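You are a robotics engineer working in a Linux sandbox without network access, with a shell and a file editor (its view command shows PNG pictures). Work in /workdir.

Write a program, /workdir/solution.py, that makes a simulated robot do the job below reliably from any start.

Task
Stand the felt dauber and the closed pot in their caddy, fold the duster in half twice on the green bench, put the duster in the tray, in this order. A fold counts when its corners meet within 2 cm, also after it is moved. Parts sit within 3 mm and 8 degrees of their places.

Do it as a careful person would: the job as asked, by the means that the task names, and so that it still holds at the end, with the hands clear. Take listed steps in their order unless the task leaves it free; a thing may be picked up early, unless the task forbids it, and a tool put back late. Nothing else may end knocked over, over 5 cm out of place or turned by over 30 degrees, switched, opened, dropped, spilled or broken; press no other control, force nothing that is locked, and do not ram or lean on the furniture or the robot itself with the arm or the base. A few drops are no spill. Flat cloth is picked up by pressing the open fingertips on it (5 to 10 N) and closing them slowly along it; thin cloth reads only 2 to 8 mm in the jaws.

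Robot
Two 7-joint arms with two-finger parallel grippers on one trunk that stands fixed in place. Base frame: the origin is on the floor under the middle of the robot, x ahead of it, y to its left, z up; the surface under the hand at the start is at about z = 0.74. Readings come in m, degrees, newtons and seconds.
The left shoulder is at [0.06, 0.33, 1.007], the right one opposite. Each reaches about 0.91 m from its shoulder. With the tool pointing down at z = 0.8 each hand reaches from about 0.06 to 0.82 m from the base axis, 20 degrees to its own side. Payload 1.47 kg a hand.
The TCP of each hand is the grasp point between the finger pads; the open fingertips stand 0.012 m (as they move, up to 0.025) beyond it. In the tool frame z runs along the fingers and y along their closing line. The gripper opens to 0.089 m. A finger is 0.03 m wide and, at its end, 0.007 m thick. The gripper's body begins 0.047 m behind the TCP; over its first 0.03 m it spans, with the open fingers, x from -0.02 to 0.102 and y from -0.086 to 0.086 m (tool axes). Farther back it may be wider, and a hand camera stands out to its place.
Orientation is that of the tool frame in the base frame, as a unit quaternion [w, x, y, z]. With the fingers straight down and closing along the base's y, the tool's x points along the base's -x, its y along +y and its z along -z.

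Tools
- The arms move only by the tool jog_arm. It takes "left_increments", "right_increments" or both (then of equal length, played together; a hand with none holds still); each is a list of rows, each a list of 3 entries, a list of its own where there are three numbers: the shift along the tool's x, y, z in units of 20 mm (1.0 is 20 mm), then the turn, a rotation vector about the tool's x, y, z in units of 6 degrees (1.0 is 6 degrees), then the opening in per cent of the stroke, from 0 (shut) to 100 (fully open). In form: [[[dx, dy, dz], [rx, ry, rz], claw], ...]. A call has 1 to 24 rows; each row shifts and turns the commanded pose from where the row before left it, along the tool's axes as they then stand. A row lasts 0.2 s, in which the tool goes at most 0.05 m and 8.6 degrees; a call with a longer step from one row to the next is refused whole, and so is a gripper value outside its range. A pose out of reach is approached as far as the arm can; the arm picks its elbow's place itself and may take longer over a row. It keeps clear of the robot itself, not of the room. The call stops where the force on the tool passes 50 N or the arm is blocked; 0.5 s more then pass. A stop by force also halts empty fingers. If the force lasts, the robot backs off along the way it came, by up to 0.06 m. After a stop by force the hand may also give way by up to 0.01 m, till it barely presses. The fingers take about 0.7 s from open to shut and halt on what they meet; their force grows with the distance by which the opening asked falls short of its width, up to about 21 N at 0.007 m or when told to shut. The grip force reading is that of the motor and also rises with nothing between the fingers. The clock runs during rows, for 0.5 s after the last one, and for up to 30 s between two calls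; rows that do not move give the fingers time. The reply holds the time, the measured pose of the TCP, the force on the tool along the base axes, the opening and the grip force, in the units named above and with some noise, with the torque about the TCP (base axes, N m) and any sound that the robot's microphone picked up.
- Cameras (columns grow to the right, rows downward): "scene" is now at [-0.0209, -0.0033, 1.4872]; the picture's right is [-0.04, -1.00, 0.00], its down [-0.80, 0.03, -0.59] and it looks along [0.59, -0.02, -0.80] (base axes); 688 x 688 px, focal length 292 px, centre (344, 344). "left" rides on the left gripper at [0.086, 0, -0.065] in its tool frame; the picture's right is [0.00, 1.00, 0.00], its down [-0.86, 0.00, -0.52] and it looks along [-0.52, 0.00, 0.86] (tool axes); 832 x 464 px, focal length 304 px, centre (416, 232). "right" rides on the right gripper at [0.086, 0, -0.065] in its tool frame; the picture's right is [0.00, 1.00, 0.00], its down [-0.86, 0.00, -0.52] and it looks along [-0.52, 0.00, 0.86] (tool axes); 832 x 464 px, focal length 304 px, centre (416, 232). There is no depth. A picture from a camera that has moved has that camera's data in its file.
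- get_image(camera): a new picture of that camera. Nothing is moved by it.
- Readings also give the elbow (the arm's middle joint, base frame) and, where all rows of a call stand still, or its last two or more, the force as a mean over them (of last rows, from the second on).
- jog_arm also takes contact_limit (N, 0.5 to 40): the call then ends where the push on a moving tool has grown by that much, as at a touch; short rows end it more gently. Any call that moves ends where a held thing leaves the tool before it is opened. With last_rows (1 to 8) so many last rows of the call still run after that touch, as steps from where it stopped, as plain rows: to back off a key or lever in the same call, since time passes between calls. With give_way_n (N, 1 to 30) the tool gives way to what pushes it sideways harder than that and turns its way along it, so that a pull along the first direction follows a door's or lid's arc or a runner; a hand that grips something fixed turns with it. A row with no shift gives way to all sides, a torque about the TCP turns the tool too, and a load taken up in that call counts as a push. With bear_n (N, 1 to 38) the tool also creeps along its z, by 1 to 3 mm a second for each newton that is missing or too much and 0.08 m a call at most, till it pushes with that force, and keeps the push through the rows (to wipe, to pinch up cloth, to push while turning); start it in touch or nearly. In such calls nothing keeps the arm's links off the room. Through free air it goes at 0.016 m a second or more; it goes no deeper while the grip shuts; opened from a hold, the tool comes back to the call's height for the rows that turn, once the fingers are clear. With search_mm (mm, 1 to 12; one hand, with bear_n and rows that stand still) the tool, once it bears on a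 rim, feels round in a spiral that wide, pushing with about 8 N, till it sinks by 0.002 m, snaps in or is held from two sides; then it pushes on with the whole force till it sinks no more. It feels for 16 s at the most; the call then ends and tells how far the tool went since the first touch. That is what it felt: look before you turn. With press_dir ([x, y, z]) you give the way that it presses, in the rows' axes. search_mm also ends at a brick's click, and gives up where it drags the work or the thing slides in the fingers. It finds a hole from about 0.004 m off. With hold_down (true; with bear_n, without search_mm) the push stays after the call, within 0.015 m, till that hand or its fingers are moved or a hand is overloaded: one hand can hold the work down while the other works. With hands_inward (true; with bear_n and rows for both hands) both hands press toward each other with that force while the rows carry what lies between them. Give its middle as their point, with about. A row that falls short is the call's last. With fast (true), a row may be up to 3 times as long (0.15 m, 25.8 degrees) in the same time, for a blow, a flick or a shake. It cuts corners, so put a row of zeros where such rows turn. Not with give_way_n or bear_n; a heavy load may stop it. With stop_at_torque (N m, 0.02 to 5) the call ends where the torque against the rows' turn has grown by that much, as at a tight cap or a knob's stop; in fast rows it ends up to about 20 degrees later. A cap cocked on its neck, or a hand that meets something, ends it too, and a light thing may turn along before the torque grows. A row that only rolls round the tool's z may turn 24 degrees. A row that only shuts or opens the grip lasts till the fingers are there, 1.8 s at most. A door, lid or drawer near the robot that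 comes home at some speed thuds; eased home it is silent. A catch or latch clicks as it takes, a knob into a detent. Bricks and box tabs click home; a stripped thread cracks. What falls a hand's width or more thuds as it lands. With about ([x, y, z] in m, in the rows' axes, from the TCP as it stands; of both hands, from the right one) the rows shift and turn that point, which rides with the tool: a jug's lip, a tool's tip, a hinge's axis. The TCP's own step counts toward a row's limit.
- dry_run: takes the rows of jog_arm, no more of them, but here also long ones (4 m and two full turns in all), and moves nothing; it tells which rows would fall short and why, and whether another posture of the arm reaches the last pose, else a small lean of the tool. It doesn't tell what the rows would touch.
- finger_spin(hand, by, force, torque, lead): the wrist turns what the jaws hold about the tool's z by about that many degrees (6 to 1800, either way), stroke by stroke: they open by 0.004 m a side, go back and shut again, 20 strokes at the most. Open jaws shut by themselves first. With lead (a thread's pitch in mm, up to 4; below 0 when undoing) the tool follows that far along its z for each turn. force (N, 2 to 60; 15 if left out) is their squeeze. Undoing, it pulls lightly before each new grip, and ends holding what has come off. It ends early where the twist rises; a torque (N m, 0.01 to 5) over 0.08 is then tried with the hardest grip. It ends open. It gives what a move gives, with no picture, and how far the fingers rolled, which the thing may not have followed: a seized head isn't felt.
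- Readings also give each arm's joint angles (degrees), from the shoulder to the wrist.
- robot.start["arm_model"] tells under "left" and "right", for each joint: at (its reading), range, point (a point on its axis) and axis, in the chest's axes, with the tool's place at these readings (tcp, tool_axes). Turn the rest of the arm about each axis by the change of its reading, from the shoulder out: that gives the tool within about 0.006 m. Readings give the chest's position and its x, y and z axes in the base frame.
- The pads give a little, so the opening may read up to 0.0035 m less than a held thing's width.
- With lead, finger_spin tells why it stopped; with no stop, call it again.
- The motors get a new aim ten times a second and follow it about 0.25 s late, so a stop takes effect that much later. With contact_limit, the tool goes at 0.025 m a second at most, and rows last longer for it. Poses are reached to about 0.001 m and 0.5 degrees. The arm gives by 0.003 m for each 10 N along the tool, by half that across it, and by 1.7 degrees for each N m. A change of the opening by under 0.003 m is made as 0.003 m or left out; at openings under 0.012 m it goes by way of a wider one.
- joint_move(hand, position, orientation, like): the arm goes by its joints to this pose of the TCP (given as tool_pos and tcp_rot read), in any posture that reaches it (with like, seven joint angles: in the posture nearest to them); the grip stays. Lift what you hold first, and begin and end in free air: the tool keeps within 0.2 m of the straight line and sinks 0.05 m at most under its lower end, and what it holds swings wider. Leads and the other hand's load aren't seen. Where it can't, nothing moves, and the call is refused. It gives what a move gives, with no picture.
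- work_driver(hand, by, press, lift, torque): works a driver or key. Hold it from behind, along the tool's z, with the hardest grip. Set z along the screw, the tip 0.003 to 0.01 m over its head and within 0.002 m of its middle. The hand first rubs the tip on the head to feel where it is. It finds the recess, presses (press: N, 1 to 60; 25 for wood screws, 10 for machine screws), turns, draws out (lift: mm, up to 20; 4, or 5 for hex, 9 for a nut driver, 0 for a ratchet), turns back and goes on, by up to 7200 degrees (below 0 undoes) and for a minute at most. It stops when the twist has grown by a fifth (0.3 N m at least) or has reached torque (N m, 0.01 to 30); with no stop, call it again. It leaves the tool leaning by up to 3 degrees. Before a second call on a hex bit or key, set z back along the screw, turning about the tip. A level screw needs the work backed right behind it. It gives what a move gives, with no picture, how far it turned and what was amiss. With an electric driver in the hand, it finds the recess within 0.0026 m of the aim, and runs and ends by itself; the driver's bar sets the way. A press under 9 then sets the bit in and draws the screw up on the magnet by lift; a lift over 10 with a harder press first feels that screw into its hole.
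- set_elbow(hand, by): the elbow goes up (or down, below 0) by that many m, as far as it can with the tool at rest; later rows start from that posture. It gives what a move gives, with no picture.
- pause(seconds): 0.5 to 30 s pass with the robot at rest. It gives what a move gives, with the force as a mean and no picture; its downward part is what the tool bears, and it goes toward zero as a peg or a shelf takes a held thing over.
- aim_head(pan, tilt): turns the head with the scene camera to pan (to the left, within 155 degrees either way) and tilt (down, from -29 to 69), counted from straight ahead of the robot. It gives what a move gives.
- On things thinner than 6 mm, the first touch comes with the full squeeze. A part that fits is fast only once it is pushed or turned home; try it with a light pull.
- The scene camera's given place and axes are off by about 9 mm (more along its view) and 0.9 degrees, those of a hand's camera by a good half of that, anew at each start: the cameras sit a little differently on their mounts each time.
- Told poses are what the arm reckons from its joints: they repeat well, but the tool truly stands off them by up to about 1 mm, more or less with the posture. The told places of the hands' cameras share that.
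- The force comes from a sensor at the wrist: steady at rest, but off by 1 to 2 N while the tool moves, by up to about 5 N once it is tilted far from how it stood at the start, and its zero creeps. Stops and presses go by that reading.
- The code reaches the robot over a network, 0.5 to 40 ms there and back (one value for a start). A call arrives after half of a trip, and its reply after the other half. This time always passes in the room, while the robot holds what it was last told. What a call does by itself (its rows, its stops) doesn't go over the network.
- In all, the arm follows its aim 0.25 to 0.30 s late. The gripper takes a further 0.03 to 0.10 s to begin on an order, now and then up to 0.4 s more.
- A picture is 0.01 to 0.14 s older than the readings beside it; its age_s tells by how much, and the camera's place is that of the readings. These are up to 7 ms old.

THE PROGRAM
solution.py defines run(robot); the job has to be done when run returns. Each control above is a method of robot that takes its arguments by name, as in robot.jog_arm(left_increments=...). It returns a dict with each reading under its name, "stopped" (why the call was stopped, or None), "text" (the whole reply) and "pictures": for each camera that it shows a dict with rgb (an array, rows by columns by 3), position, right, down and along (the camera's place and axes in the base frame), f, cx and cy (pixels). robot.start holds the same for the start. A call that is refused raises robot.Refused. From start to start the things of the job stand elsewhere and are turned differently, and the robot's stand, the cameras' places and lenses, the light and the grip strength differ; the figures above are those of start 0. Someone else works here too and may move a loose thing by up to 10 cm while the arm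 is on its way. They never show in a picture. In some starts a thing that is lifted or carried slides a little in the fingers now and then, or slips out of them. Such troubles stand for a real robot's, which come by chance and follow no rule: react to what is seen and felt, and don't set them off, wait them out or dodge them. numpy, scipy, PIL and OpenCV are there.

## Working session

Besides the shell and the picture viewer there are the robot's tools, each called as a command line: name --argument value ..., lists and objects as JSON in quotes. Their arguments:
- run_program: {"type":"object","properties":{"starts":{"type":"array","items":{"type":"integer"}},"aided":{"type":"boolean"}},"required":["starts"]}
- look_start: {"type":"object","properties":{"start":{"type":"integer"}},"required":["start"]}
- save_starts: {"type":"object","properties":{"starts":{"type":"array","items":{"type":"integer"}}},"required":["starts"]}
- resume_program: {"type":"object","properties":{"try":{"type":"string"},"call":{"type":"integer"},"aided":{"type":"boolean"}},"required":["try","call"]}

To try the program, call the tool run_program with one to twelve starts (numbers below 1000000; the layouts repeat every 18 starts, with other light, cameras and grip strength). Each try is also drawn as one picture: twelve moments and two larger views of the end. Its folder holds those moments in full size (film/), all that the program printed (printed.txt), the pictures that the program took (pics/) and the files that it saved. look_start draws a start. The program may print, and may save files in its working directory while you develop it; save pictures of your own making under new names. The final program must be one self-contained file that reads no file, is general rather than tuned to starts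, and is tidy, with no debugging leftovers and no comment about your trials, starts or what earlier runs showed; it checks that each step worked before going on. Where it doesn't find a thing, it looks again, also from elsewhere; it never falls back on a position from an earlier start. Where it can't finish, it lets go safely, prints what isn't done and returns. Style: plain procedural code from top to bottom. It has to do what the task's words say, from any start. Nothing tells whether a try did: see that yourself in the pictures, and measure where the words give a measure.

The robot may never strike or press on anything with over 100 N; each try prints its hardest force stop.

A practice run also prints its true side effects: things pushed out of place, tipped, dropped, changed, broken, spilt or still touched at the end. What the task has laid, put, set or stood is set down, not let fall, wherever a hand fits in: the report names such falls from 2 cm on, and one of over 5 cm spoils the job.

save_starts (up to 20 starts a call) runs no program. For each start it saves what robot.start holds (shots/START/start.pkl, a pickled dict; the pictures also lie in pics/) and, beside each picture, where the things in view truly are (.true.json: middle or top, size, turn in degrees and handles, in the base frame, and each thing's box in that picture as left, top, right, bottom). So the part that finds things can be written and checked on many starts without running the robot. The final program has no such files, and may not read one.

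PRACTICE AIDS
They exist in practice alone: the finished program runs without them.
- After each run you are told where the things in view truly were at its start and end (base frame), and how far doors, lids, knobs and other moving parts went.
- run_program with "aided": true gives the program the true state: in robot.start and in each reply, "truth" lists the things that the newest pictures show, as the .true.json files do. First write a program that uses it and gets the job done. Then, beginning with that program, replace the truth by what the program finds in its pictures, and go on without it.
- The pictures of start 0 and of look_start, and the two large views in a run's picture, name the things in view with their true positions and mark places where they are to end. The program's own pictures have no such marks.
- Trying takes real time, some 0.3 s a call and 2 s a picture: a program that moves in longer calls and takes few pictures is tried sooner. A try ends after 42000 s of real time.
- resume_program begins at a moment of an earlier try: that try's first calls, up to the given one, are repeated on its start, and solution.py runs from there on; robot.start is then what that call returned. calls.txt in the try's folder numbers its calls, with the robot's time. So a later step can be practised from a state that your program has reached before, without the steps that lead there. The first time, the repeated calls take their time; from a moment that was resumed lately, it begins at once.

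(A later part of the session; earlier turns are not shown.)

```bash
cd /workdir/src; sed -n 1,420p d_cloth.py
```

```text
# ---------------------------------------------------------------- seeing the duster

EDGE = 0.31   # the duster's side
BLUR = 0.004  # by how much cloth looks wider than it is
ROUND = 600   # seconds that it takes to spread and fold the duster anew


def area(outline):
    return np.sum(outline[:, 0] * np.roll(outline[:, 1], -1) - outline[:, 1] * np.roll(outline[:, 0], -1)) / 2


def cover(outline):
    return area(outline) / EDGE ** 2


def mark_out():
    """Finds the middle of the free patch of bench between its left edge and the rigid things."""
    near, left = S['corner']
    right = others()[:, 1].max() + 0.005
    S['patch'] = np.array([max(near + 0.025, 0.32) + EDGE / 2, min((left + right) / 2, right + 0.19, left - 0.165)])


def trace_duster(view, centre, z):
    """The duster's outline at height z, as points 1 mm apart that run anticlockwise, or None."""
    colour, grid = chart(view, view['colour'], centre, 0.35, z, 0.001)
    (near, left), x, y = S['corner'], grid[..., 0], grid[..., 1]
    green = (x > near + 0.01) & (y < left - 0.01) & (y > others()[:, 1].max() + 0.01)
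    yellow = np.where(green, colour[..., 0] - colour[..., 1] > 0.42, colour[..., 1] < -0.33) & (y < left + 0.06)
    yellow = cv2.morphologyEx(yellow.astype(np.uint8), cv2.MORPH_OPEN, np.ones((3, 3), np.uint8))
    contours = [c for c in cv2.findContours(yellow, cv2.RETR_EXTERNAL, cv2.CHAIN_APPROX_NONE)[0] if cv2.contourArea(c) > 5000]
    if not contours:
        return None
    columns, rows = max(contours, key=cv2.contourArea)[:, 0].T
    points = gaussian_filter1d(grid[rows, columns, :2], 1.5, axis=0, mode='wrap')
    run = np.r_[0, np.cumsum(length(np.diff(points, axis=0)))]
    points = np.stack([np.interp(np.arange(0, run[-1], 0.001), run, axis) for axis in points.T], 1)
    return points if area(points) > 0 else points[::-1]


def see_duster(centre, z=1.12):
    """Looks for the duster, first round centre, till all of it is in view. Its outline, or None."""
    spots = [S['patch'], AT['tray'][:2], AT['caddy'][:2]]
    for _ in range(5):
        hand = 'left' if centre[1] > S['patch'][1] - 0.15 else 'right'
        park(OTHER[hand])
        hover(hand, centre + [0, 0.4 * (z - 0.895)], z, 180 * SIDE[hand] + 90, 100)
        view = S['view'] = look(hand)
        outline = trace_duster(view, centre, BENCH + (0.01 if length(centre - AT['tray'][:2]) < 0.05 else 0.002))
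        if outline is None:
            centre, spots, z = spots[0], spots[1:] + spots[:1], 1.12
            continue
        rows = project(view, np.c_[outline, np.full(len(outline), BENCH)])[:, 1]
        if 3 < rows.min() and rows.max() < 320:
            break
        centre, z = (outline.min(0) + outline.max(0)) / 2 + [0, 0.03 if rows.min() <= 3 else -0.03], 1.12
    return outline


def vertices(outline):
    """The outline's sharp points: their numbers, the angles there and the directions that halve them."""
    ahead, behind = (bearing((np.roll(outline, k, 0) - outline).T) for k in (-25, 25))
    angle = (behind - ahead) % 360
    sharp = np.flatnonzero((angle == minimum_filter1d(angle, 41, mode='wrap')) & (angle < 150))
    return [(i, angle[i], heading(ahead[i] + angle[i] / 2)) for i in sharp]


def cramped(spot):
    return length(others()[:, :2] - spot).min() < 0.035


def by_hand(a, b):
    """Two spots in the order left hand, right hand."""
    return (a, b) if heading(60) @ (a - b) > 0 else (b, a)


def nearer_hand(spot):
    return min(SIDE, key=lambda hand: length(spot - shoulder(hand)[:2]))


def strain(hand, spot, line=None):
    """By how many degrees the hand has to lean to reach a spot on the bench."""
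    return length(leaned(hand, pose_of(hand, spot, BENCH + TIP, 0, (0, 0)), line)[4:6])


def best_edge(outline, inward=None):
    """The two vertices, in anticlockwise order, that look most like the ends of one of the duster's edges, or None.

    If a direction is given, the duster has to lie on that side of the edge.
    """
    choices = [(12, None)]
    points = [v for v in vertices(outline) if not cramped(outline[v[0]] + 0.03 * v[2])]
    for a in points:
        for b in points:
            ends, chord = outline[[a[0], b[0]]], outline[b[0]] - outline[a[0]]
            if 0.17 < length(chord) < EDGE + 0.05 and (inward is None or left_of(unit(chord)) @ inward > 0.8):
                between = np.roll(outline, -a[0], 0)[:(b[0] - a[0]) % len(outline)]
                bulge = abs((between - ends[0]) @ left_of(unit(chord))).max()
                flaw = abs(length(chord) - EDGE) / 0.03 + (abs(a[1] - 92) + abs(b[1] - 92)) / 30 + bulge / 0.02
                flaw += sum(map(strain, SIDE, by_hand(*ends))) / 8 - 0.7 * left_of(unit(chord)) @ S['hem']
                flaw += 1.5 * sum(length(ends - tried).max() < 0.04 for tried in S['in vain'])
                choices.append((flaw, (a, b)))
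    return min(choices, key=lambda choice: choice[0])[1]


def sides_of(outline):
    """The middles of the four sides of a duster that lies as a rectangle, anticlockwise, and how far its outline strays from them."""
    box = cv2.boxPoints(cv2.minAreaRect((outline * 1000).astype(np.float32))).astype(float) / 1000
    box = box if area(box) > 0 else box[::-1]
    middles, stray = [], 0
    for a, b in zip(box, np.roll(box, -1, 0)):
        along, inward = (outline - (a + b) / 2) @ unit(b - a), (outline - a) @ left_of(unit(b - a))
        side = (abs(along) < length(b - a) / 2 - 0.02) & (inward < np.ptp(inward) / 2)
        middles.append((a + b) / 2 + np.median(inward[side]) * left_of(unit(b - a)))
        stray = max(stray, np.ptp(inward[side]))
    return np.array(middles), stray


def side_facing(outline, way):
    """The middle of the side that faces this way, and the direction from there into the duster."""
    middles = sides_of(outline)[0]
    side = np.argmax(middles @ way)
    return middles[side], unit(middles[side - 2] - middles[side])


def lies_as(outline, long, short, slack, ragged=False):
    """True if the outline is a rectangle of about these measures, with straight sides unless they may be ragged."""
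    middles, stray = sides_of(outline)
    measures = np.sort(length(middles[:2] - middles[2:])) - BLUR
    return (ragged or stray < 2 * slack) and (abs(measures - [short, long]) < slack).all()


def is_strip(outline):
    """True if the duster lies folded once, with its edges together."""
    return outline is not None and lies_as(outline, EDGE, EDGE / 2, 0.008)


def is_square(outline):
    """True if the duster lies folded twice, even if its layers have shifted."""
    return outline is not None and lies_as(outline, EDGE / 2 + 0.008, EDGE / 2 - 0.005, 0.022, ragged=True)


def closed_corner(outline):
    """The corner where the two creases meet, and the direction in which it points."""
    outward = -unit(side_facing(outline, S['crease'])[1] + side_facing(outline, -left_of(S['crease']))[1])
    middle = sides_of(outline)[0].mean(0)
    return middle + outward * ((outline - middle) @ outward).max(), outward


def layer_edges(light):
    """Where a map shows fine lines that are dark toward its first rows, as the edges of layers are."""
    rows, columns = np.mgrid[-12:13, -12:13]
    strongest = 0
    for c, s in heading(np.arange(-75, 76, 10)).T:
        across, along = rows * c + columns * s, columns * c - rows * s
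        fine, broad = (across * np.exp(-(across / blur) ** 2 / 2 - (along / 6) ** 2 / 2) / blur ** 3 for blur in (1.2, 4))
        strongest = np.maximum(strongest, cv2.filter2D(light, -1, (fine - broad) / (fine - broad)[across > 0].clip(0).sum()))
    return (strongest > 0.03).astype(np.float32)


def stagger(outline):
    """Looks closely at the open corner of the folded duster. The way from the top layer's corner to the outermost one.

    The view is slanted as far as the tray's wall allows. The top layer ends as far out as a wedge can be pushed
    from the duster's middle without meeting an edge.
    """
    closed, inward = closed_corner(outline)
    corner = 2 * sides_of(outline)[0].mean(0) - closed
    hand, in_tray = nearer_hand(corner), from_tray(outline) < 0.15
    ahead = np.interp(from_tray(corner), [0.075, 0.092], [-0.015, 0.06]) if in_tray else -0.015
    park(OTHER[hand])
    hover(hand, corner + ahead * inward, 0.83, nearest(bearing(inward), 180 * SIDE[hand]), 100, 10 * inward)
    view = look(hand)
    depth, aside = np.mgrid[-0.025:0.065:0.0005, -0.05:0.05:0.0005]
    spots = corner + depth[..., None] * inward + aside[..., None] * left_of(inward)
    pixels = project(view, np.dstack([spots, np.full(depth.shape, BENCH + (0.011 if in_tray else 0.006))]))
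    edges = layer_edges(cv2.remap(view['colour'][..., 2].astype(np.float32), pixels.astype(np.float32), None, cv2.INTER_LINEAR))
    ways = heading(bearing(inward) + np.array([-45, -30, 0, 30, 45]))
    edges[(spots @ ways < (outline @ ways).min(0) - 0.003).any(-1)] = 1
    rows, columns = np.mgrid[0:61, -50:51]
    met = cv2.filter2D(edges, -1, (abs(columns) <= 0.65 * rows).astype(np.float32), anchor=(50, 0), borderType=cv2.BORDER_CONSTANT)
    regions = cv2.connectedComponents((met < 12).astype(np.uint8))[1]
    top = spots[regions == regions[-1, 100]][0] - 0.003 * inward
    return max(outline[np.argmin(outline @ ways[:, 1:-1], 0)] - top, key=length)


def is_smooth(outline):
    """True if the last overview shows no dark folds in the middle of the folded duster."""
    middles = sides_of(outline)[0]
    light, grid = chart(S['view'], S['view']['colour'][..., 2], middles.mean(0), 0.09, BENCH + 0.006, 0.001)
    inner = (abs((grid[..., :2] - middles.mean(0)) @ np.array([unit(a) for a in middles[:2] - middles[2:]]).T) < 0.05).all(-1)
    return np.sum(inner & (cv2.GaussianBlur(light, (0, 0), 4) - cv2.GaussianBlur(light, (0, 0), 1) > 0.07)) < 200


def corners_meet(outline):
    """True if the duster lies folded twice with its corners together. A top half that is too long shows in its measures."""
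    return (is_square(outline) and lies_as(outline, EDGE / 2 + 0.006, EDGE / 2, 0.012) and is_smooth(outline)
            and length(stagger(outline)) < 0.0175)


def from_tray(points):
    """How far these points reach from the tray's middle toward any of its walls."""
    return abs((points - AT['tray'][:2]) @ heading(AT['tray'][3] + np.array([0, 90]))).max()


# ---------------------------------------------------------------- touching the duster

def has_cloth(hand):
    return 0.0008 <= width(hand) < 0.03


def share(gap):
    return gap / STROKE * 100


def tips_at(hand, spot, height, lean=(0, 0), yaw=None, grip=None, line=None):
    """The pose that has the shut fingertips at this height over a spot."""
    pose = pose_of(hand, spot, BENCH + height + TIP, yaw, lean, grip)
    pose[:3] = np.r_[spot, BENCH + height] - TIP * frame(leaned(hand, pose, line))[:, 2]
    return leaned(hand, pose, line)


def level_lean(hand, spot, along):
    """The lean that reaches a spot and keeps fingers level that are apart along a direction; none, if that takes too much."""
    lean = leaned(hand, pose_of(hand, spot, 0.86, 0, (0, 0)), left_of(along))[4:6]
    return lean if length(lean) < 22 else np.zeros(2)


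def straddle(hand, spot, along, gap):
    """Brings the fingers over a spot, level with each other and a gap apart along a direction."""
    park(OTHER[hand])
    yaw = nearest(bearing(along) + 90, 180 * SIDE[hand], 180)
    return hover(hand, spot, 0.85, yaw, share(gap), level_lean(hand, spot, along))


def touch(hands):
    """Lowers the fingertips till they touch. Gives the loads that were felt just before."""
    travel({hand: [pose_of(hand, z=BENCH + 0.055)] for hand in hands}, rest=2)
    idle = [load(hand) for hand in hands]
    for hand in hands:
        move(hand, z=BENCH + 0.008, step=0.005, contact_limit=3)
    return idle


def gather(hands, force):
    """Presses the fingertips on the cloth and shuts them along it."""
    parts = np.r_[1, 1, 1, np.linspace(1, 0, 8), 0, 0]
    play({hand: [pose_of(hand, grip=AIM[hand][6] * part) for part in parts] for hand in hands}, bear_n=force)


def pinch(hands, force=8):
    """Comes down on the cloth and gathers it, again where the fingers stay empty. True if each hand has it."""
    start = {hand: pose_of(hand, z=BENCH + 0.055) for hand in hands}
    for _ in range(2):
        travel({hand: [pose_of(hand, z=BENCH + 0.055), start[hand]] for hand in hands})
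        touch(hands)
        gather(hands, force)
        hands = [hand for hand in hands if not has_cloth(hand)]
        if not hands:
            return True
        force = 10
    return False


def pinch_edge(hand, edge, inward, depth, most):
    """Pins all layers with one finger and pushes their edge up to it with the other.

    A bunch thicker than most lies crosswise and is gripped anew. True if the hand has a good hold.
    """
    span, tilt = depth + 0.007, 1.5
    if not straddle(hand, edge + inward * (depth - span / 2), inward, span):
        return False
    roll = AIM[hand][4:6].copy()
    move(hand, lean=roll + tilt * inward)
    idle = touch([hand])[0]
    for _ in range(3):
        play({hand: [pose_of(hand, lean=roll + tilt * inward)] * 5}, bear_n=10)
        force, torque = load(hand) - idle
        uneven = -(torque[:2] @ left_of(inward) + 0.02 * force[:2] @ inward) / max(force[2], 5) / (span + 0.007) - 0.05
        if abs(uneven) < 0.15:
            break
        tilt += 1.6 * np.clip(uneven, -0.5, 0.5)
    pinned = AIM[hand][:2] + inward * span / 2

    def drawn_to(gaps):
        return {hand: [pose_of(hand, pinned - inward * gap / 2, lean=roll + tilt * span / max(gap, 0.02) * inward, grip=share(gap)) for gap in gaps]}

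    play(drawn_to(np.r_[np.linspace(span, 0, 9)[1:], 0, 0]), bear_n=10)
    for force in (4, 3):
        if width(hand) > most:
            play(drawn_to([0.02, 0.02]), bear_n=10)
            play(drawn_to([0.012, 0.006, 0, 0, 0]), bear_n=force)
    if has_cloth(hand) and width(hand) < most + 0.002:
        return True
    release([hand], share(span))
    return False


def brush(hand, pinned, way):
    """Pins the cloth with one finger and strokes it with the other, which opens what is folded back on top."""
    if straddle(hand, pinned + 0.003 * way, way, 0.006):
        touch([hand])
        play({hand: [AIM[hand]] * 4}, bear_n=8)
        start = AIM[hand].copy()
        for gaps in (np.linspace(0.006, 0.084, 14), (0.084, 0.084)):
            if play({hand: [pose_of(hand, start[:2] + (gap / 2 - 0.003) * way, grip=share(gap)) for gap in gaps]}, bear_n=8):
                break
    rise(hand, 0.86)


def release(hands, opening=30):
    """Opens the fingers where they are and lifts them clear."""
    travel({hand: [pose_of(hand, grip=opening)] for hand in hands}, rest=1)
    for hand in hands:
        rise(hand, 0.86)


def drape(hand, end, way):
    """Lowers cloth that hangs from one hand along a slope, so that it trails behind the hand, and lets go."""
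    steps = ((-0.2, AIM[hand][2]), (-0.12, min(AIM[hand][2], 0.92)), (0, BENCH + 0.035))
    for _ in range(2):
        if travel({hand: [leaned(hand, pose_of(hand, end + s * way, z, lean=(0, 0))) for s, z in steps]}, 0.025) or not has_cloth(hand):
            break
    release([hand])
    S['hem'] = np.zeros(2)


def abandon():
    """After a grip is lost: lays down on the patch what a hand still holds."""
    keeper = next((hand for hand in SIDE if has_cloth(hand) and AIM[hand][2] > 0.8), None)
    release([hand for hand in SIDE if hand != keeper])
    if keeper:
        park(OTHER[keeper])
        drape(keeper, S['patch'] - [0.11, 0], heading(180))


def pair_turn():
    return nearest(bearing(AIM['left'] - AIM['right']), 60)


def hover_pair(a, b, opening):
    """Brings the hands over two spots, with their fingers closing across the line between them. True if they got there."""
    a, b = by_hand(a, b)
    turn = nearest(bearing(a - b), 60)
    leans = [level_lean(hand, spot, heading(turn + 90)) for hand, spot in zip(SIDE, (a, b))]
    return (hover('left', a, 0.85, turn + 180, opening, leans[0]) and hover('right', b - [0, 0.15], 0.85, turn - 180, opening)
            and hover('right', b, 0.85, AIM['right'][3], lean=leans[1]))


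def carry_pair(steps, span=None, step=0.025, lean=(0, 0), **options):
    """Moves both hands as one through steps of (middle, z, turn, opening); a z of None keeps the height. True if they got through."""
    span, now = span or length((AIM['left'] - AIM['right'])[:2]), pair_turn()
    return travel({hand: [leaned(hand, pose_of(hand, middle + side * span / 2 * heading(turn), z, AIM[hand][3] + turn - now, lean, grip))
                          for middle, z, turn, grip in steps] for hand, side in SIDE.items()}, step, **options)


def lift_pair(first, spot, z):
    """Lifts the cloth to the first height, then on to z over a spot, with the hands side by side."""
    middle, turn = (AIM['left'] + AIM['right'])[:2] / 2, pair_turn()
    steps = [(middle + t * (spot - middle), first + (z - first) * min(1.5 * t, 1), turn + t * (90 - turn), 0) for t in np.linspace(0, 1, 7)]
    return carry_pair(steps + steps[-1:] * 3) and all(map(has_cloth, SIDE))


def stretch():
    """Draws the hands apart till the cloth between them is taut. The span to go on with, or None if a hand has lost it."""
    travel({hand: [pose_of(hand, (AIM[hand][0], S['patch'][1] + side * 0.2))] for hand, side in SIDE.items()}, 0.005, contact_limit=2.5)
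    return length((pos('left') - pos('right'))[:2]) - 0.007 if all(map(has_cloth, SIDE)) else None


# ---------------------------------------------------------------- spreading the duster

def shake_out(outline):
    """Lifts the duster by a single layer, so that it falls open, and lays it on the patch."""
    points = sorted(vertices(outline), key=lambda v: v[1])
    spots = [outline[i] + (0.03 if angle < 70 else 0.055) * halving for i, angle, halving in points]
    spots = sorted([spot for spot in spots if not cramped(spot)] or [outline.mean(0)],
                   key=lambda spot: sum(length(spot - tried).min() < 0.03 for tried in S['in vain']))[:3]
    for spot in spots:
        S['in vain'].append(np.array([spot]))
        hand = nearer_hand(spot)
        if straddle(hand, spot, left_of(unit(spot - shoulder(hand)[:2])), 0.04) and pinch([hand], 6) and (width(hand) < 0.005 or spot is spots[-1]):
            rise(hand, 1.15)
            return drape(hand, S['patch'] - [0.11, 0], heading(180))
        release([hand])


def spread(outline, a, b, top_only, over):
    """Takes the duster by two vertices, stretches it in the air and draws it down on the patch, turned over if that is asked.

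    The edge that was held lands pointing forward, with a pleat behind it.
    """
    inward = left_of(unit(outline[b[0]] - outline[a[0]]))
    deep, opening, force = (0.013, 45, 6) if top_only else (0.005, 55, 8) if cover(outline) < 0.5 else (0.026, 45, 8)
    if not (hover_pair(*[outline[i] + 0.029 * halving + deep * inward for i, _, halving in (a, b)], opening) and pinch(SIDE, force)):
        return release(SIDE)
    way = heading(0 if (inward @ left_of(heading(pair_turn())) > 0) != over else 180)
    end = np.array([0.615 if way[0] > 0 else np.clip(S['corner'][0] + 0.15, 0.44, 0.48), S['patch'][1]])
    span = lift_pair(0.82, end - 0.26 * way, 1.06) and stretch()
    slope, landing = ([(end + s * way, z, 90, 0) for s, z in steps] for steps in (
        ((-0.27, 1.04), (-0.24, 0.99), (-0.12, 0.895)), ((-0.01, 0.815), (0.008, 0.81), (0, 0.774))))
    if not (span and carry_pair(slope, span) and carry_pair(landing, span, 0.018, 25 * way)):
        return abandon()
    for _ in range(2):
        if carry_pair([(end + s * way, z, 90, 25) for s, z in ((0, 0.775), (0, 0.775), (0, 0.775), (-0.025, 0.825))], span, 0.02, 25 * way):
            break
    release(SIDE, 25)
    S['hem'] = way


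def tug(outline, way):
    """Slides the duster by the very edge that faces this way, which draws out pleats, and a hem under the opposite edge."""
    middle, inward = side_facing(outline, way)
    along, depth = (outline - middle) @ left_of(inward), (outline - middle) @ inward
    spots = [middle + aside * left_of(inward) + (0.005 + depth[(abs(along - aside) < 0.012) & (depth < 0.1)].max(initial=-0.02)) * inward
             for aside in (-0.1, 0.1)]
    middle = np.mean(spots, 0)
    end = np.array([np.clip(middle[0] + 0.13 * way[0], max(S['corner'][0] + 0.015, 0.3), 0.76), S['patch'][1]])
    if (end - middle) @ way > 0.02 and hover_pair(*spots, 0):
        touch(SIDE)
```

```bash
cd /workdir/src; sed -n 420,640p d_cloth.py
```

```text
        touch(SIDE)
        carry_pair([(middle, None, pair_turn(), 0)] * 2 + [(end, None, 90, 0)], step=0.018, bear_n=3)
        release(SIDE, 0)


def ears(outline):
    """The corners of the open duster that are blunt or missing: where each belongs and the direction in which it should point."""
    middles, found = sides_of(outline)[0], []
    for corner in middles + np.roll(middles, 1, 0) - middles.mean(0):
        way = unit(corner - middles.mean(0))
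        short = (corner - outline) @ way
        if short.min() > 0.017 or np.ptp(outline[short < short.min() + 0.006] @ left_of(way)) > 0.028:
            found.append((corner, way))
    return found


def is_flat(outline):
    return cover(outline) > 0.975 and lies_as(outline, EDGE, EDGE, 0.011) and not ears(outline)


def draw_out(outline):
    """Tugs a duster that is nearly open to and fro, for as long as that helps. Its outline, or None."""
    for sense, least in ((1, 0.72), (-1, 0.84), (1, 0.88)):
        if outline is None or is_flat(outline) or cover(outline) < least:
            break
        tug(outline, sense * S['hem'])
        outline = see_duster(S['patch'])
    return outline


def lay_flat(outline):
    """Works on the duster till it lies flat and open. Its outline, or None.

    A corner or hem that stays tucked under is brought to the top by turning the duster over, and is brushed out there.
    """
    S['hem'], S['in vain'], fails, stuck = np.zeros(2), [], 0, 0
    while outline is not None and not is_flat(outline) and time_left() > 0:
        before, edge = outline, best_edge(outline)
        if not edge or fails == 3 or from_tray(outline) < 0.15:
            shake_out(outline)
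            outline, fails = see_duster(S['patch']), 0
            continue
        over = stuck % 3 == 2 and cover(outline) > 0.74
        spread(outline, *edge, top_only=fails > 0 and cover(outline) < 0.6, over=over)
        outline = see_duster(S['patch'])
        if outline is None:
            break
        fails = fails + 1 if cover(outline) < min(cover(before) + 0.1, 0.7) else 0
        if length(outline.mean(0) - before.mean(0)) < 0.02:
            S['in vain'].append(before[[edge[0][0], edge[1][0]]])
        if S['hem'].any() and not over:
            outline = draw_out(outline)
        if outline is not None and (over or cover(outline) > 0.9 or sides_of(outline)[1] < 0.02):
            stuck += 1
            if stuck > 3 and cover(outline) > 0.9 and ears(outline):
                for corner, way in ears(outline):
                    brush(nearer_hand(corner), corner - 0.095 * way, way)
                outline = see_duster(S['patch'])
    return outline if outline is not None and is_flat(outline) else None


# ---------------------------------------------------------------- folding the duster

def fold_sheet(outline):
    """Lifts the flat duster along a middle line, so that the halves hang together, and lays it down as a strip."""
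    middles = sides_of(outline)[0]
    lines = [by_hand(a + 0.018 * unit(b - a), b + 0.018 * unit(a - b)) for a, b in zip(middles[:2], middles[2:])]
    for line in sorted(lines, key=lambda ends: sum(map(strain, SIDE, ends)) - 6 * abs(unit(ends[0] - ends[1])[0])):
        if hover_pair(*line, 50):
            break
        park('right')
    else:
        return
    if not pinch(SIDE):
        return release(SIDE)
    way = heading(180)
    end = S['patch'] + 0.14 * way
    span = lift_pair(0.925, end - 0.28 * way, 0.925) and stretch()
    slope = ((-0.27, 0.905), (-0.17, 0.88), (-0.12, 0.85), (-0.06, 0.8), (-0.02, 0.775), (0, 0.772))
    if not (span and carry_pair([(end + s * way, z, 90, 0) for s, z in slope], span, 0.02)):
        return abandon()
    for _ in range(2):
        if carry_pair([(end + s * way, z, 90, 20) for s, z in ((0, 0.772), (0, 0.776), (0.04, 0.782), (0.04, 0.86))], step=0.02):
            break
    S['hem'] = np.zeros(2)


def fold_strip(outline, depth):
    """Takes both layers at this depth from the strip's right end and carries them over in an arc to its left end."""
    middles = sides_of(outline)[0]
    start, goal = sorted(middles[np.argmax(length(middles[:2] - middles[2:]))::2], key=lambda middle: middle[1])
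    way = unit(goal - start)
    S['crease'] = -way
    if not pinch_edge('left', start, way, depth, 0.0078):
        return brush('left', start + 0.08 * way, -way)
    radius = length(goal - start) / 2 - 0.006 - depth
    arc = [(radius * (1 - np.cos(a)), radius * np.sin(a), np.interp(a, [1.05, 2.6], [0, 30]), 0) for a in np.radians(np.r_[15:151:15, 162, 172])]
    off = [(2 * radius, 0.014, 30, 25)] * 3 + [(2 * radius + 0.025, 0.053, 30, 25), (2 * radius + 0.025, 0.078, 0, 25)]
    arc, off = ([tips_at('left', start + (depth + s) * way, height + 0.002, -lean * way, grip=grip) for s, height, lean, grip in steps] for steps in (arc, off))
    if travel({'left': arc}, 0.02) and not travel({'left': off}, 0.02):
        travel({'left': off[2:]}, 0.02)
    release(['left'])


def pat(outline):
    """Brushes the open side of the folded duster, which the grip has bent up, outward and presses it down."""
    edge, inward = side_facing(outline, -S['crease'])
    for aside in (0, 0.055):
        spot = edge + aside * left_of(inward)
        if straddle('left', spot + 0.075 * inward, left_of(inward), 0):
            travel({'left': [tips_at('left', spot + s * inward, height) for s, height in ((0.075, 0.018), (0.02, 0.012))]}, 0.015)
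            move('left', z=BENCH + 0.008, step=0.005, contact_limit=3)
            play({'left': [AIM['left']] * 6}, bear_n=15)
    rise('left', 0.86)


def iron(outline):
    """Strokes the upper half of the folded duster away from the last crease."""
    edge, inward = side_facing(outline, -S['crease'])
    for aside in (0, 0.055):
        brush('left', edge + aside * left_of(inward) + 0.095 * inward, -inward)


def fold_duster():
    """Spreads the duster and folds it twice, starting over where a step has gone wrong. Its outline when folded, or None."""
    outline = see_duster(S['patch'])
    while (outline := lay_flat(outline)) is not None:
        fold_sheet(outline)
        outline = see_duster(S['patch'])
        if not is_strip(outline):
            continue
        for depth in (0.042, 0.046, 0.039):
            if is_strip(outline):
                fold_strip(outline, depth)
                outline = see_duster(S['patch'] + [-0.06, 0.08], 0.97)
        for smooth in (pat, iron):
            if is_square(outline):
                smooth(outline)
                outline = see_duster(outline.mean(0), 0.97)
                if corners_meet(outline):
                    return outline
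        if is_square(outline) and time_left() < ROUND:
            return outline
    return None


# ---------------------------------------------------------------- the duster into the tray

def tow_path(start, outward, slant, run_in):
    """Spots and directions for a hand that tows the duster like a trailer, at a slant, into the tray's far right corner."""
    across = nearest(AT['tray'][3], -90, 90)
    way = heading(across + slant)
    first, last = start - 0.12 * outward, AT['tray'][:2] + 0.085 * heading(across + 35) - 0.12 * way
    axle = BPoly(np.array([first, first + 0.05 * outward, last - run_in * way, last - run_in / 2 * way, last])[:, None], [0, 1])
    t = np.linspace(0, 1, 25) ** 1.5
    ways = axle(t, 1) / length(axle(t, 1))[:, None]
    return axle(t) + 0.12 * ways, ways


def toil(path):
    """How poor a tow is: for coming over the rim askew to the tray's diagonal and for passing close to the caddy."""
    spots, ways = path
    room = min(length(spots - 0.068 * ways - seat_of(name)[:2]).min() for name in ('pot', 'dauber'))
    askew = abs(nearest(bearing(ways.T) - AT['tray'][3] - 45, 0, 90))
    return np.interp([-0.1, -0.05, 0], -length(spots - spots[-1]), askew).mean() + 1000 * max(0.13 - room, 0)


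def take_corner(outline):
    """Grips the folded duster by its closed corner, anew where the jaws hold too few layers. The way it points, or None."""
    for depth, least in ((0.05, 0.0027), (0.056, 0.0027), (0.06, 0)):
        corner, outward = closed_corner(outline)
        if pinch_edge('right', corner, -outward, depth, 0.02) and width('right') > least:
            return outward
        release(['right'], 45)
        outline = see_duster(outline.mean(0), 0.97)
        if not is_square(outline):
            break
    return None


def draw_in(outward):
    """Tows the duster, which is held by the corner that points outward, low over the rim into the tray and lets go."""
    spots, ways = min((tow_path(AIM['right'][:2], outward, slant, run_in)
                       for slant in (35, 40, 45) for run_in in np.arange(0.06, 0.27, 0.02)), key=toil)
    yaws = AIM['right'][3] + nearest(bearing(ways.T) - bearing(outward), 0)
    heights = np.minimum(np.interp(length(spots - spots[-1]), [0, 0.04, 0.1], [0.022, 0.045, 0.06]), 0.015 + 0.3 * length(spots - spots[0]))
    if travel({'right': [tips_at('right', spot, height, yaw=yaw) for spot, height, yaw in zip(spots, heights, yaws)]}, 0.015):
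        for s, height, grip in ((0, 0.022, 25), (0.004, 0.036, 30), (0.03, 0.045, 40)):
            travel({'right': [tips_at('right', spots[-1] + s * ways[-1], height, grip=grip)]}, 0.015, rest=2)
    release(['right'], 40)
    S['crease'] = heading(bearing(ways[-1]) + 40)


def see_in_tray():
    """Looks at the duster in the tray and finds the tray anew. The duster's outline, or None."""
    outline = see_duster(AT['tray'][:2], 0.97)
    tray = find(S['view'], 'tray', AT['tray'], 0.05)
    if tray is None:
        survey(['tray'])
    else:
        AT['tray'] = tray
    return outline


def lay_in_tray(outline):
    """Brings the folded duster into the tray. True if it is seen to lie there with its corners together."""
    outward = take_corner(outline)
    if outward is None:
        return False
    draw_in(outward)
    outline = see_in_tray()
    return corners_meet(outline) and from_tray(outline) < 0.135
```

```bash
cd /workdir/src; cat a_motion.py c_parts.py
```

```text
"""Stands the dauber and the closed pot in their caddy, folds the duster twice and lays it in the tray.

A pose is [x, y, z, yaw, lean x, lean y, opening]: the TCP in metres, the turn of the hand about the upright
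and the lean of its fingertips in degrees, and the opening in per cent.
"""
import cv2
import numpy as np
from scipy.interpolate import BPoly
from scipy.ndimage import gaussian_filter1d, minimum_filter1d
from scipy.optimize import least_squares
from scipy.spatial.transform import Rotation as Rot

BENCH = 0.74     # height of the bench
TIP = 0.025      # from the TCP to the tips of the shut fingers
STROKE = 0.0888  # full opening of the fingers
PATIENCE = 3300  # seconds after which the duster is given up
SIDE = {'left': 1, 'right': -1}
OTHER = {'left': 'right', 'right': 'left'}
S = {}    # the robot, its last reply and what has been measured
AIM = {}  # the commanded pose of each hand
AT = {}   # where each rigid thing was last seen


def heading(degrees):
    return np.array([np.cos(np.radians(degrees)), np.sin(np.radians(degrees))])


def bearing(vector):
    return np.degrees(np.arctan2(vector[1], vector[0]))


def length(vector):
    return np.linalg.norm(vector, axis=-1)


def unit(vector):
    return vector / max(length(vector), 1e-9)


def left_of(vector):
    return np.array([-vector[1], vector[0]])


def nearest(angle, wanted, period=360):
    return wanted + (angle - wanted + period / 2) % period - period / 2


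# ---------------------------------------------------------------- moving

def time_left():
    return PATIENCE - S['reply']['time']


def pos(hand):
    return np.array(S['reply'][hand + '_tool_pos'], float)


def width(hand):
    return S['reply'][hand + '_grip_width']


def load(hand):
    """The force and the torque on the tool."""
    return np.array([S['reply'][hand + '_force'], S['reply'][hand + '_torque']])


def frame(pose):
    """The tool's axes in a pose."""
    lean = Rot.from_rotvec(np.radians([pose[5], -pose[4], 0]))
    return (lean * Rot.from_euler('z', pose[3], degrees=True)).as_matrix() @ np.diag([-1., 1, -1])


def measured(hand):
    """The pose that the readings tell."""
    w, x, y, z = S['reply'][hand + '_tcp_rot']
    axes = Rot.from_quat([x, y, z, w]).as_matrix()
    lean = np.degrees(np.arccos(np.clip(-axes[2, 2], -1, 1))) * unit(axes[:2, 2])
    upright = Rot.from_rotvec(np.radians([-lean[1], lean[0], 0])).as_matrix() @ axes
    return np.r_[pos(hand), nearest(bearing(-upright[:, 0]), AIM[hand][3]), lean, AIM[hand][6]]


def pose_of(hand, xy=None, z=None, yaw=None, lean=None, grip=None):
    """The hand's commanded pose with some entries changed."""
    pose = AIM[hand].copy()
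    for value, entry in ((xy, slice(0, 2)), (z, 2), (yaw, 3), (lean, slice(4, 6)), (grip, 6)):
        if value is not None:
            pose[entry] = value
    return pose


def shoulder(hand):
    return S['chest'] + S['model'][hand]['point'][0]


def wrist_ray(hand, pose):
    return pose[:3] - 0.247 * frame(pose)[:, 2] - shoulder(hand)


def in_reach(hand, pose):
    return 0.235 < length(wrist_ray(hand, pose)) < 0.705


def leaned(hand, pose, line=None):
    """The pose with as much added lean as brings it within reach; if a line is given, along that line only."""
    pose, away = pose.copy(), unit((pose[:3] - shoulder(hand))[:2])
    if line is not None:
        away = line * np.sign(line @ away)
    while not in_reach(hand, pose) and length(pose[4:6]) < 45:
        pose[4:6] += away * np.sign(length(wrist_ray(hand, pose)) - 0.5)
    return pose


def forward(hand, joints):
    """Elbow, TCP and tool axes at these joint angles."""
    model = S['model'][hand]
    turns = Rot.from_rotvec(np.array(model['axis']) * np.radians(joints - model['at'])[:, None]).as_matrix()
    axes, shift, points = np.eye(3), S['chest'], []
    for turn, point in zip(turns, np.array(model['point'])):
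        points.append(axes @ point + shift)
        shift = shift + axes @ (point - turn @ point)
        axes = axes @ turn
    return points[3], axes @ model['tcp'] + shift, axes @ np.array(model['tool_axes']).T


def posture(hand, pose):
    """Joint angles that reach the pose with the elbow swung outward, or None."""
    side, wanted, ray = SIDE[hand], frame(pose), unit(wrist_ray(hand, pose))
    outward = unit(side * np.cross([0, 0, 1], ray))
    normal = heading(-30) @ [outward, side * np.cross(ray, outward)]

    def miss(joints):
        elbow, tcp, axes = forward(hand, joints)
        return np.r_[tcp - pose[:3], 0.3 * Rot.from_matrix(wanted.T @ axes).as_rotvec(), 0.05 * (elbow - shoulder(hand)) @ normal]

    limits = np.array(S['model'][hand]['range']) + [6, -6]
    limits[1, 0] = 0
    guess = [-side * bearing(ray) - 60, 40, 70, 120, -35, 55, side * (pose[3] - bearing(ray)) - 155]
    solved = least_squares(miss, np.clip(guess, limits[:, 0] + 1, limits[:, 1] - 1), bounds=limits.T, x_scale=50, max_nfev=60)
    return solved.x if length(solved.fun[:6]) < 0.001 else None


def swing(hand, pose):
    """Moves by the joints into a roomy posture. True if that was possible."""
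    joints = posture(hand, pose)
    if joints is None:
        return False
    x, y, z, w = Rot.from_matrix(frame(pose)).as_quat()
    try:
        S['reply'] = S['robot'].joint_move(hand=hand, position=pose[:3].tolist(), orientation=[w, x, y, z], like=joints.tolist())
    except S['robot'].Refused:
        return False
    AIM[hand] = np.r_[pose[:6], AIM[hand][6]]
    if S['reply']['stopped']:
        AIM[hand] = measured(hand)
    return not S['reply']['stopped']


def play(paths, **options):
    """Runs equally long lists of poses, one row each. True if they were run to the end."""
    for first in range(0, len(next(iter(paths.values()))), 24):
        rows = {hand + '_increments': [] for hand in paths}
        for hand, poses in paths.items():
            for pose in poses[first:first + 24]:
                back = frame(AIM[hand]).T
                shift = back @ (pose[:3] - AIM[hand][:3]) / 0.02
                turn = np.degrees(Rot.from_matrix(back @ frame(pose)).as_rotvec()) / 6
                rows[hand + '_increments'].append([shift.tolist(), turn.tolist(), float(np.clip(pose[6], 0, 100))])
                AIM[hand] = pose
        S['reply'] = S['robot'].jog_arm(**rows, **options)
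        cut = S['reply']['stopped'] or 'out of reach' in S['reply']['text']
        for hand in paths:
            if cut or 'bear_n' in options or length(pos(hand) - AIM[hand][:3]) > 0.015:
                AIM[hand] = measured(hand)
        if cut:
            return False
    return True


def travel(ways, step=0.035, rest=0, **options):
    """Takes one hand, or both in step, through their lists of poses."""
    paths = {hand: [AIM[hand]] for hand in ways}
    for goals in zip(*ways.values()):
        changes = [goal - paths[hand][-1] for hand, goal in zip(ways, goals)]
        count = max(max(length(d[:3]) / step, (abs(d[3]) + length(d[4:6])) / 8, 1) for d in changes)
        for hand, goal in zip(ways, goals):
            paths[hand] += list(np.linspace(paths[hand][-1], goal, int(np.ceil(count - 1e-6)) + 1)[1:])
    return play({hand: path[1:] + [path[-1]] * rest for hand, path in paths.items()}, **options)


def move(hand, xy=None, z=None, yaw=None, lean=None, grip=None, **options):
    return travel({hand: [pose_of(hand, xy, z, yaw, lean, grip)]}, **options)


def rise(hand, z):
    """Lifts a hand that is lower than z. A stop that letting go has caused is passed over."""
    for _ in range(2):
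        if AIM[hand][2] < z - 0.005:
            travel({hand: [leaned(hand, pose_of(hand, z=z))]})


def hover(hand, xy, z, yaw, grip=None, lean=(0, 0)):
    """Takes an empty hand over everything on the bench to a pose. True if it got there."""
    goal = leaned(hand, pose_of(hand, xy, z, yaw, lean, grip))
    far = length(goal[:2] - AIM[hand][:2]) > 0.2 or abs(yaw - AIM[hand][3]) > 40
    level = max(z, 0.98 if far else 0.85)
    rise(hand, level)
    above = leaned(hand, pose_of(hand, xy, level, yaw, lean, grip))
    if far:
        swing(hand, above)
    return travel({hand: [above, goal]}) or travel({hand: [above, goal]})


def park(hand):
    """Takes a hand out of the other one's way, sideways at first where the two are close."""
    spot, gap = np.array([0.42, SIDE[hand] * 0.56]), (AIM[hand] - AIM[OTHER[hand]])[:2]
    if length(AIM[hand][:2] - spot) > 0.02:
        if length(gap) < 0.26:
            travel({hand: [leaned(hand, pose_of(hand, AIM[OTHER[hand]][:2] + 0.28 * unit(gap), max(AIM[hand][2], 0.88)))]})
        hover(hand, spot, 1.06, 270 if hand == 'left' else -150, 100)


# ---------------------------------------------------------------- dauber, pot and lid

# For each part: the height of the grip over its foot, its width there and the opening to come down with.
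GRIPS = {'dauber': (0.047, 0.019, 50), 'pot': (0.041, 0.049, 80), 'lid': (0.045, 0.018, 50)}
YAW = {'left': 255, 'right': -90}


def survey(names, first=0):
    """Looks over the bench, stretch by stretch, till these things are found. True if all are."""
    park('left')
    missing = set(names)
    for offset in np.roll([(0.15, -0.44), (0.1, -0.56), (0.2, -0.26), (0.36, -0.42), (0.06, -0.36), (0.3, -0.6)], -first, 0):
        spot = S['corner'] + offset
        hover('right', (max(spot[0], 0.32), spot[1]), 1.05, -90, 100)
        view = look('right')
        for name in sorted(missing):
            place = find(view, name, spot, 0.2)
            if place is not None:
                AT[name] = place
                missing.remove(name)
        if not missing:
            return True
    return False


def footing(name):
    """The height of what a part stands on that is not in its seat."""
    if name == 'lid' and length((AT['lid'] - AT['pot'])[:2]) < 0.025:
        return AT['pot'][2] + 0.03
    offset = (AT[name] - AT['caddy'])[:2] @ heading(AT['caddy'][3] + np.array([0, 90]))
    return BENCH + 0.016 * (abs(offset) < [0.0675, 0.034]).all()


def inspect(hand, name, yaw):
    """Comes nearer to a part and finds it anew, till it is where it was expected. True if it is."""
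    for z in (0.95, 0.87, 0.87, 0.87):
        hover(hand, AT[name][:2], z, yaw, 100)
        place = find(look(hand), name, AT[name], 0.04, footing(name))
        if place is None:
            return False
        shift, AT[name] = length((place - AT[name])[:2]), place
        if z < 0.9 and shift < 0.008:
            return True
    return False


def seat_of(name):
    return placed(np.array(SEATS[name]), AT['caddy'])


def others(name=None):
    """Points on the rigid things besides this one."""
    return np.vstack([placed(THINGS[other][0], AT[other]) for other in AT if other != name])


def choose_grip(name):
    """A hand that reaches the part and its seat, and a yaw at which the fingers have room."""
    near = others(name) - AT[name][:3]
    near = near[near[:, 2] > 0.02, :2]
    choices = []
    for hand in ('right', 'left'):
        for turn in (0, -30, 30, -60, 60, -90):
            yaw = YAW[hand] + turn
            crowd = np.sum((abs(near @ heading(yaw)) < 0.022) & (abs(near @ heading(yaw + 90)) < GRIPS[name][2] / 200 * STROKE + 0.02))
            lean = sum(length(leaned(hand, pose_of(hand, spot[:2], BENCH + 0.05, yaw, (0, 0)))[4:6]) for spot in (AT[name], seat_of(name)))
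            choices.append((lean + crowd, len(choices), hand, yaw))
    return min(choices)[2:]


def holds(hand, name):
    return abs(width(hand) - GRIPS[name][1]) < 0.006


def pick(hand, name):
    """Comes down on a standing part and grips it. True if it is held."""
    height, _, opening = GRIPS[name]
    move(hand, AT[name][:2], AT[name][2] + height + 0.05, grip=opening, rest=1)
    if move(hand, z=AT[name][2] + height, lean=(0, 0), step=0.005, contact_limit=4):
        move(hand, grip=0)
    return holds(hand, name)


def let_go(hand, name):
    move(hand, grip=(GRIPS[name][1] + 0.014) / STROKE * 100, rest=1)
    rise(hand, 0.86)


def carry(hand, name, spot):
    """Carries the held part just over what is in the way, to above a spot. True if it is still held."""
    points, way = others(name), spot[:2] - AIM[hand][:2]
    along = np.clip((points[:, :2] - AIM[hand][:2]) @ unit(way), 0, length(way))
    in_way = length(points[:, :2] - AIM[hand][:2] - np.outer(along, unit(way))) < THINGS[name][2] / 2 + 0.012
    z = np.max(points[in_way, 2], initial=spot[2] + 0.012) + 0.012 + GRIPS[name][0]
    travel({hand: [pose_of(hand, z=z), pose_of(hand, spot[:2], z, YAW[hand], (0, 0))]}, step=0.02, rest=1)
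    return holds(hand, name)


def insert(hand, name):
    """Lowers the held part into its seat, feeling for it if need be. True if it has sunk in."""
    home = seat_of(name)[2] + GRIPS[name][0]
    if move(hand, z=home - 0.006, step=0.005, contact_limit=4):
        return False
    if pos(hand)[2] < home + 0.016:
        play({hand: [AIM[hand]] * 8}, bear_n=10)
        if pos(hand)[2] > home + 0.007:
            play({hand: [AIM[hand]] * 3}, bear_n=10, search_mm=6)
    return pos(hand)[2] < home + 0.007


def seated(hand, name):
    """Looks at the caddy from above. True if the part is seen in its seat."""
    for _ in range(2):
        hover(hand, seat_of('pot')[:2] / 2 + seat_of('dauber')[:2] / 2, 0.9, YAW[hand], 100)
        view = look(hand)
        caddy = find(view, 'caddy', AT['caddy'], 0.04)
        if caddy is not None:
            AT['caddy'] = caddy
            seat = seat_of(name)
            place = find(view, name, seat, 0.02, seat[2])
            if place is not None:
                AT[name] = place
            return place is not None and length(place[:2] - seat[:2]) < 0.004
        if not survey(['caddy']):
            return False
    return False


def stow(name):
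    """Brings a part to its seat. True once it is seen there."""
    for attempt in range(6):
        hand, yaw = choose_grip(name)
        park(OTHER[hand])
        if seated(hand, name):
            return True
        if not inspect(hand, name, yaw):
            survey([name], attempt)
            continue
        start = AT[name].copy()
        if pick(hand, name) and carry(hand, name, seat_of(name)) and not insert(hand, name) and carry(hand, name, start):
            move(hand, z=start[2] + GRIPS[name][0] - 0.01, step=0.005, contact_limit=4)
        let_go(hand, name)
    return seated(hand, name)
```

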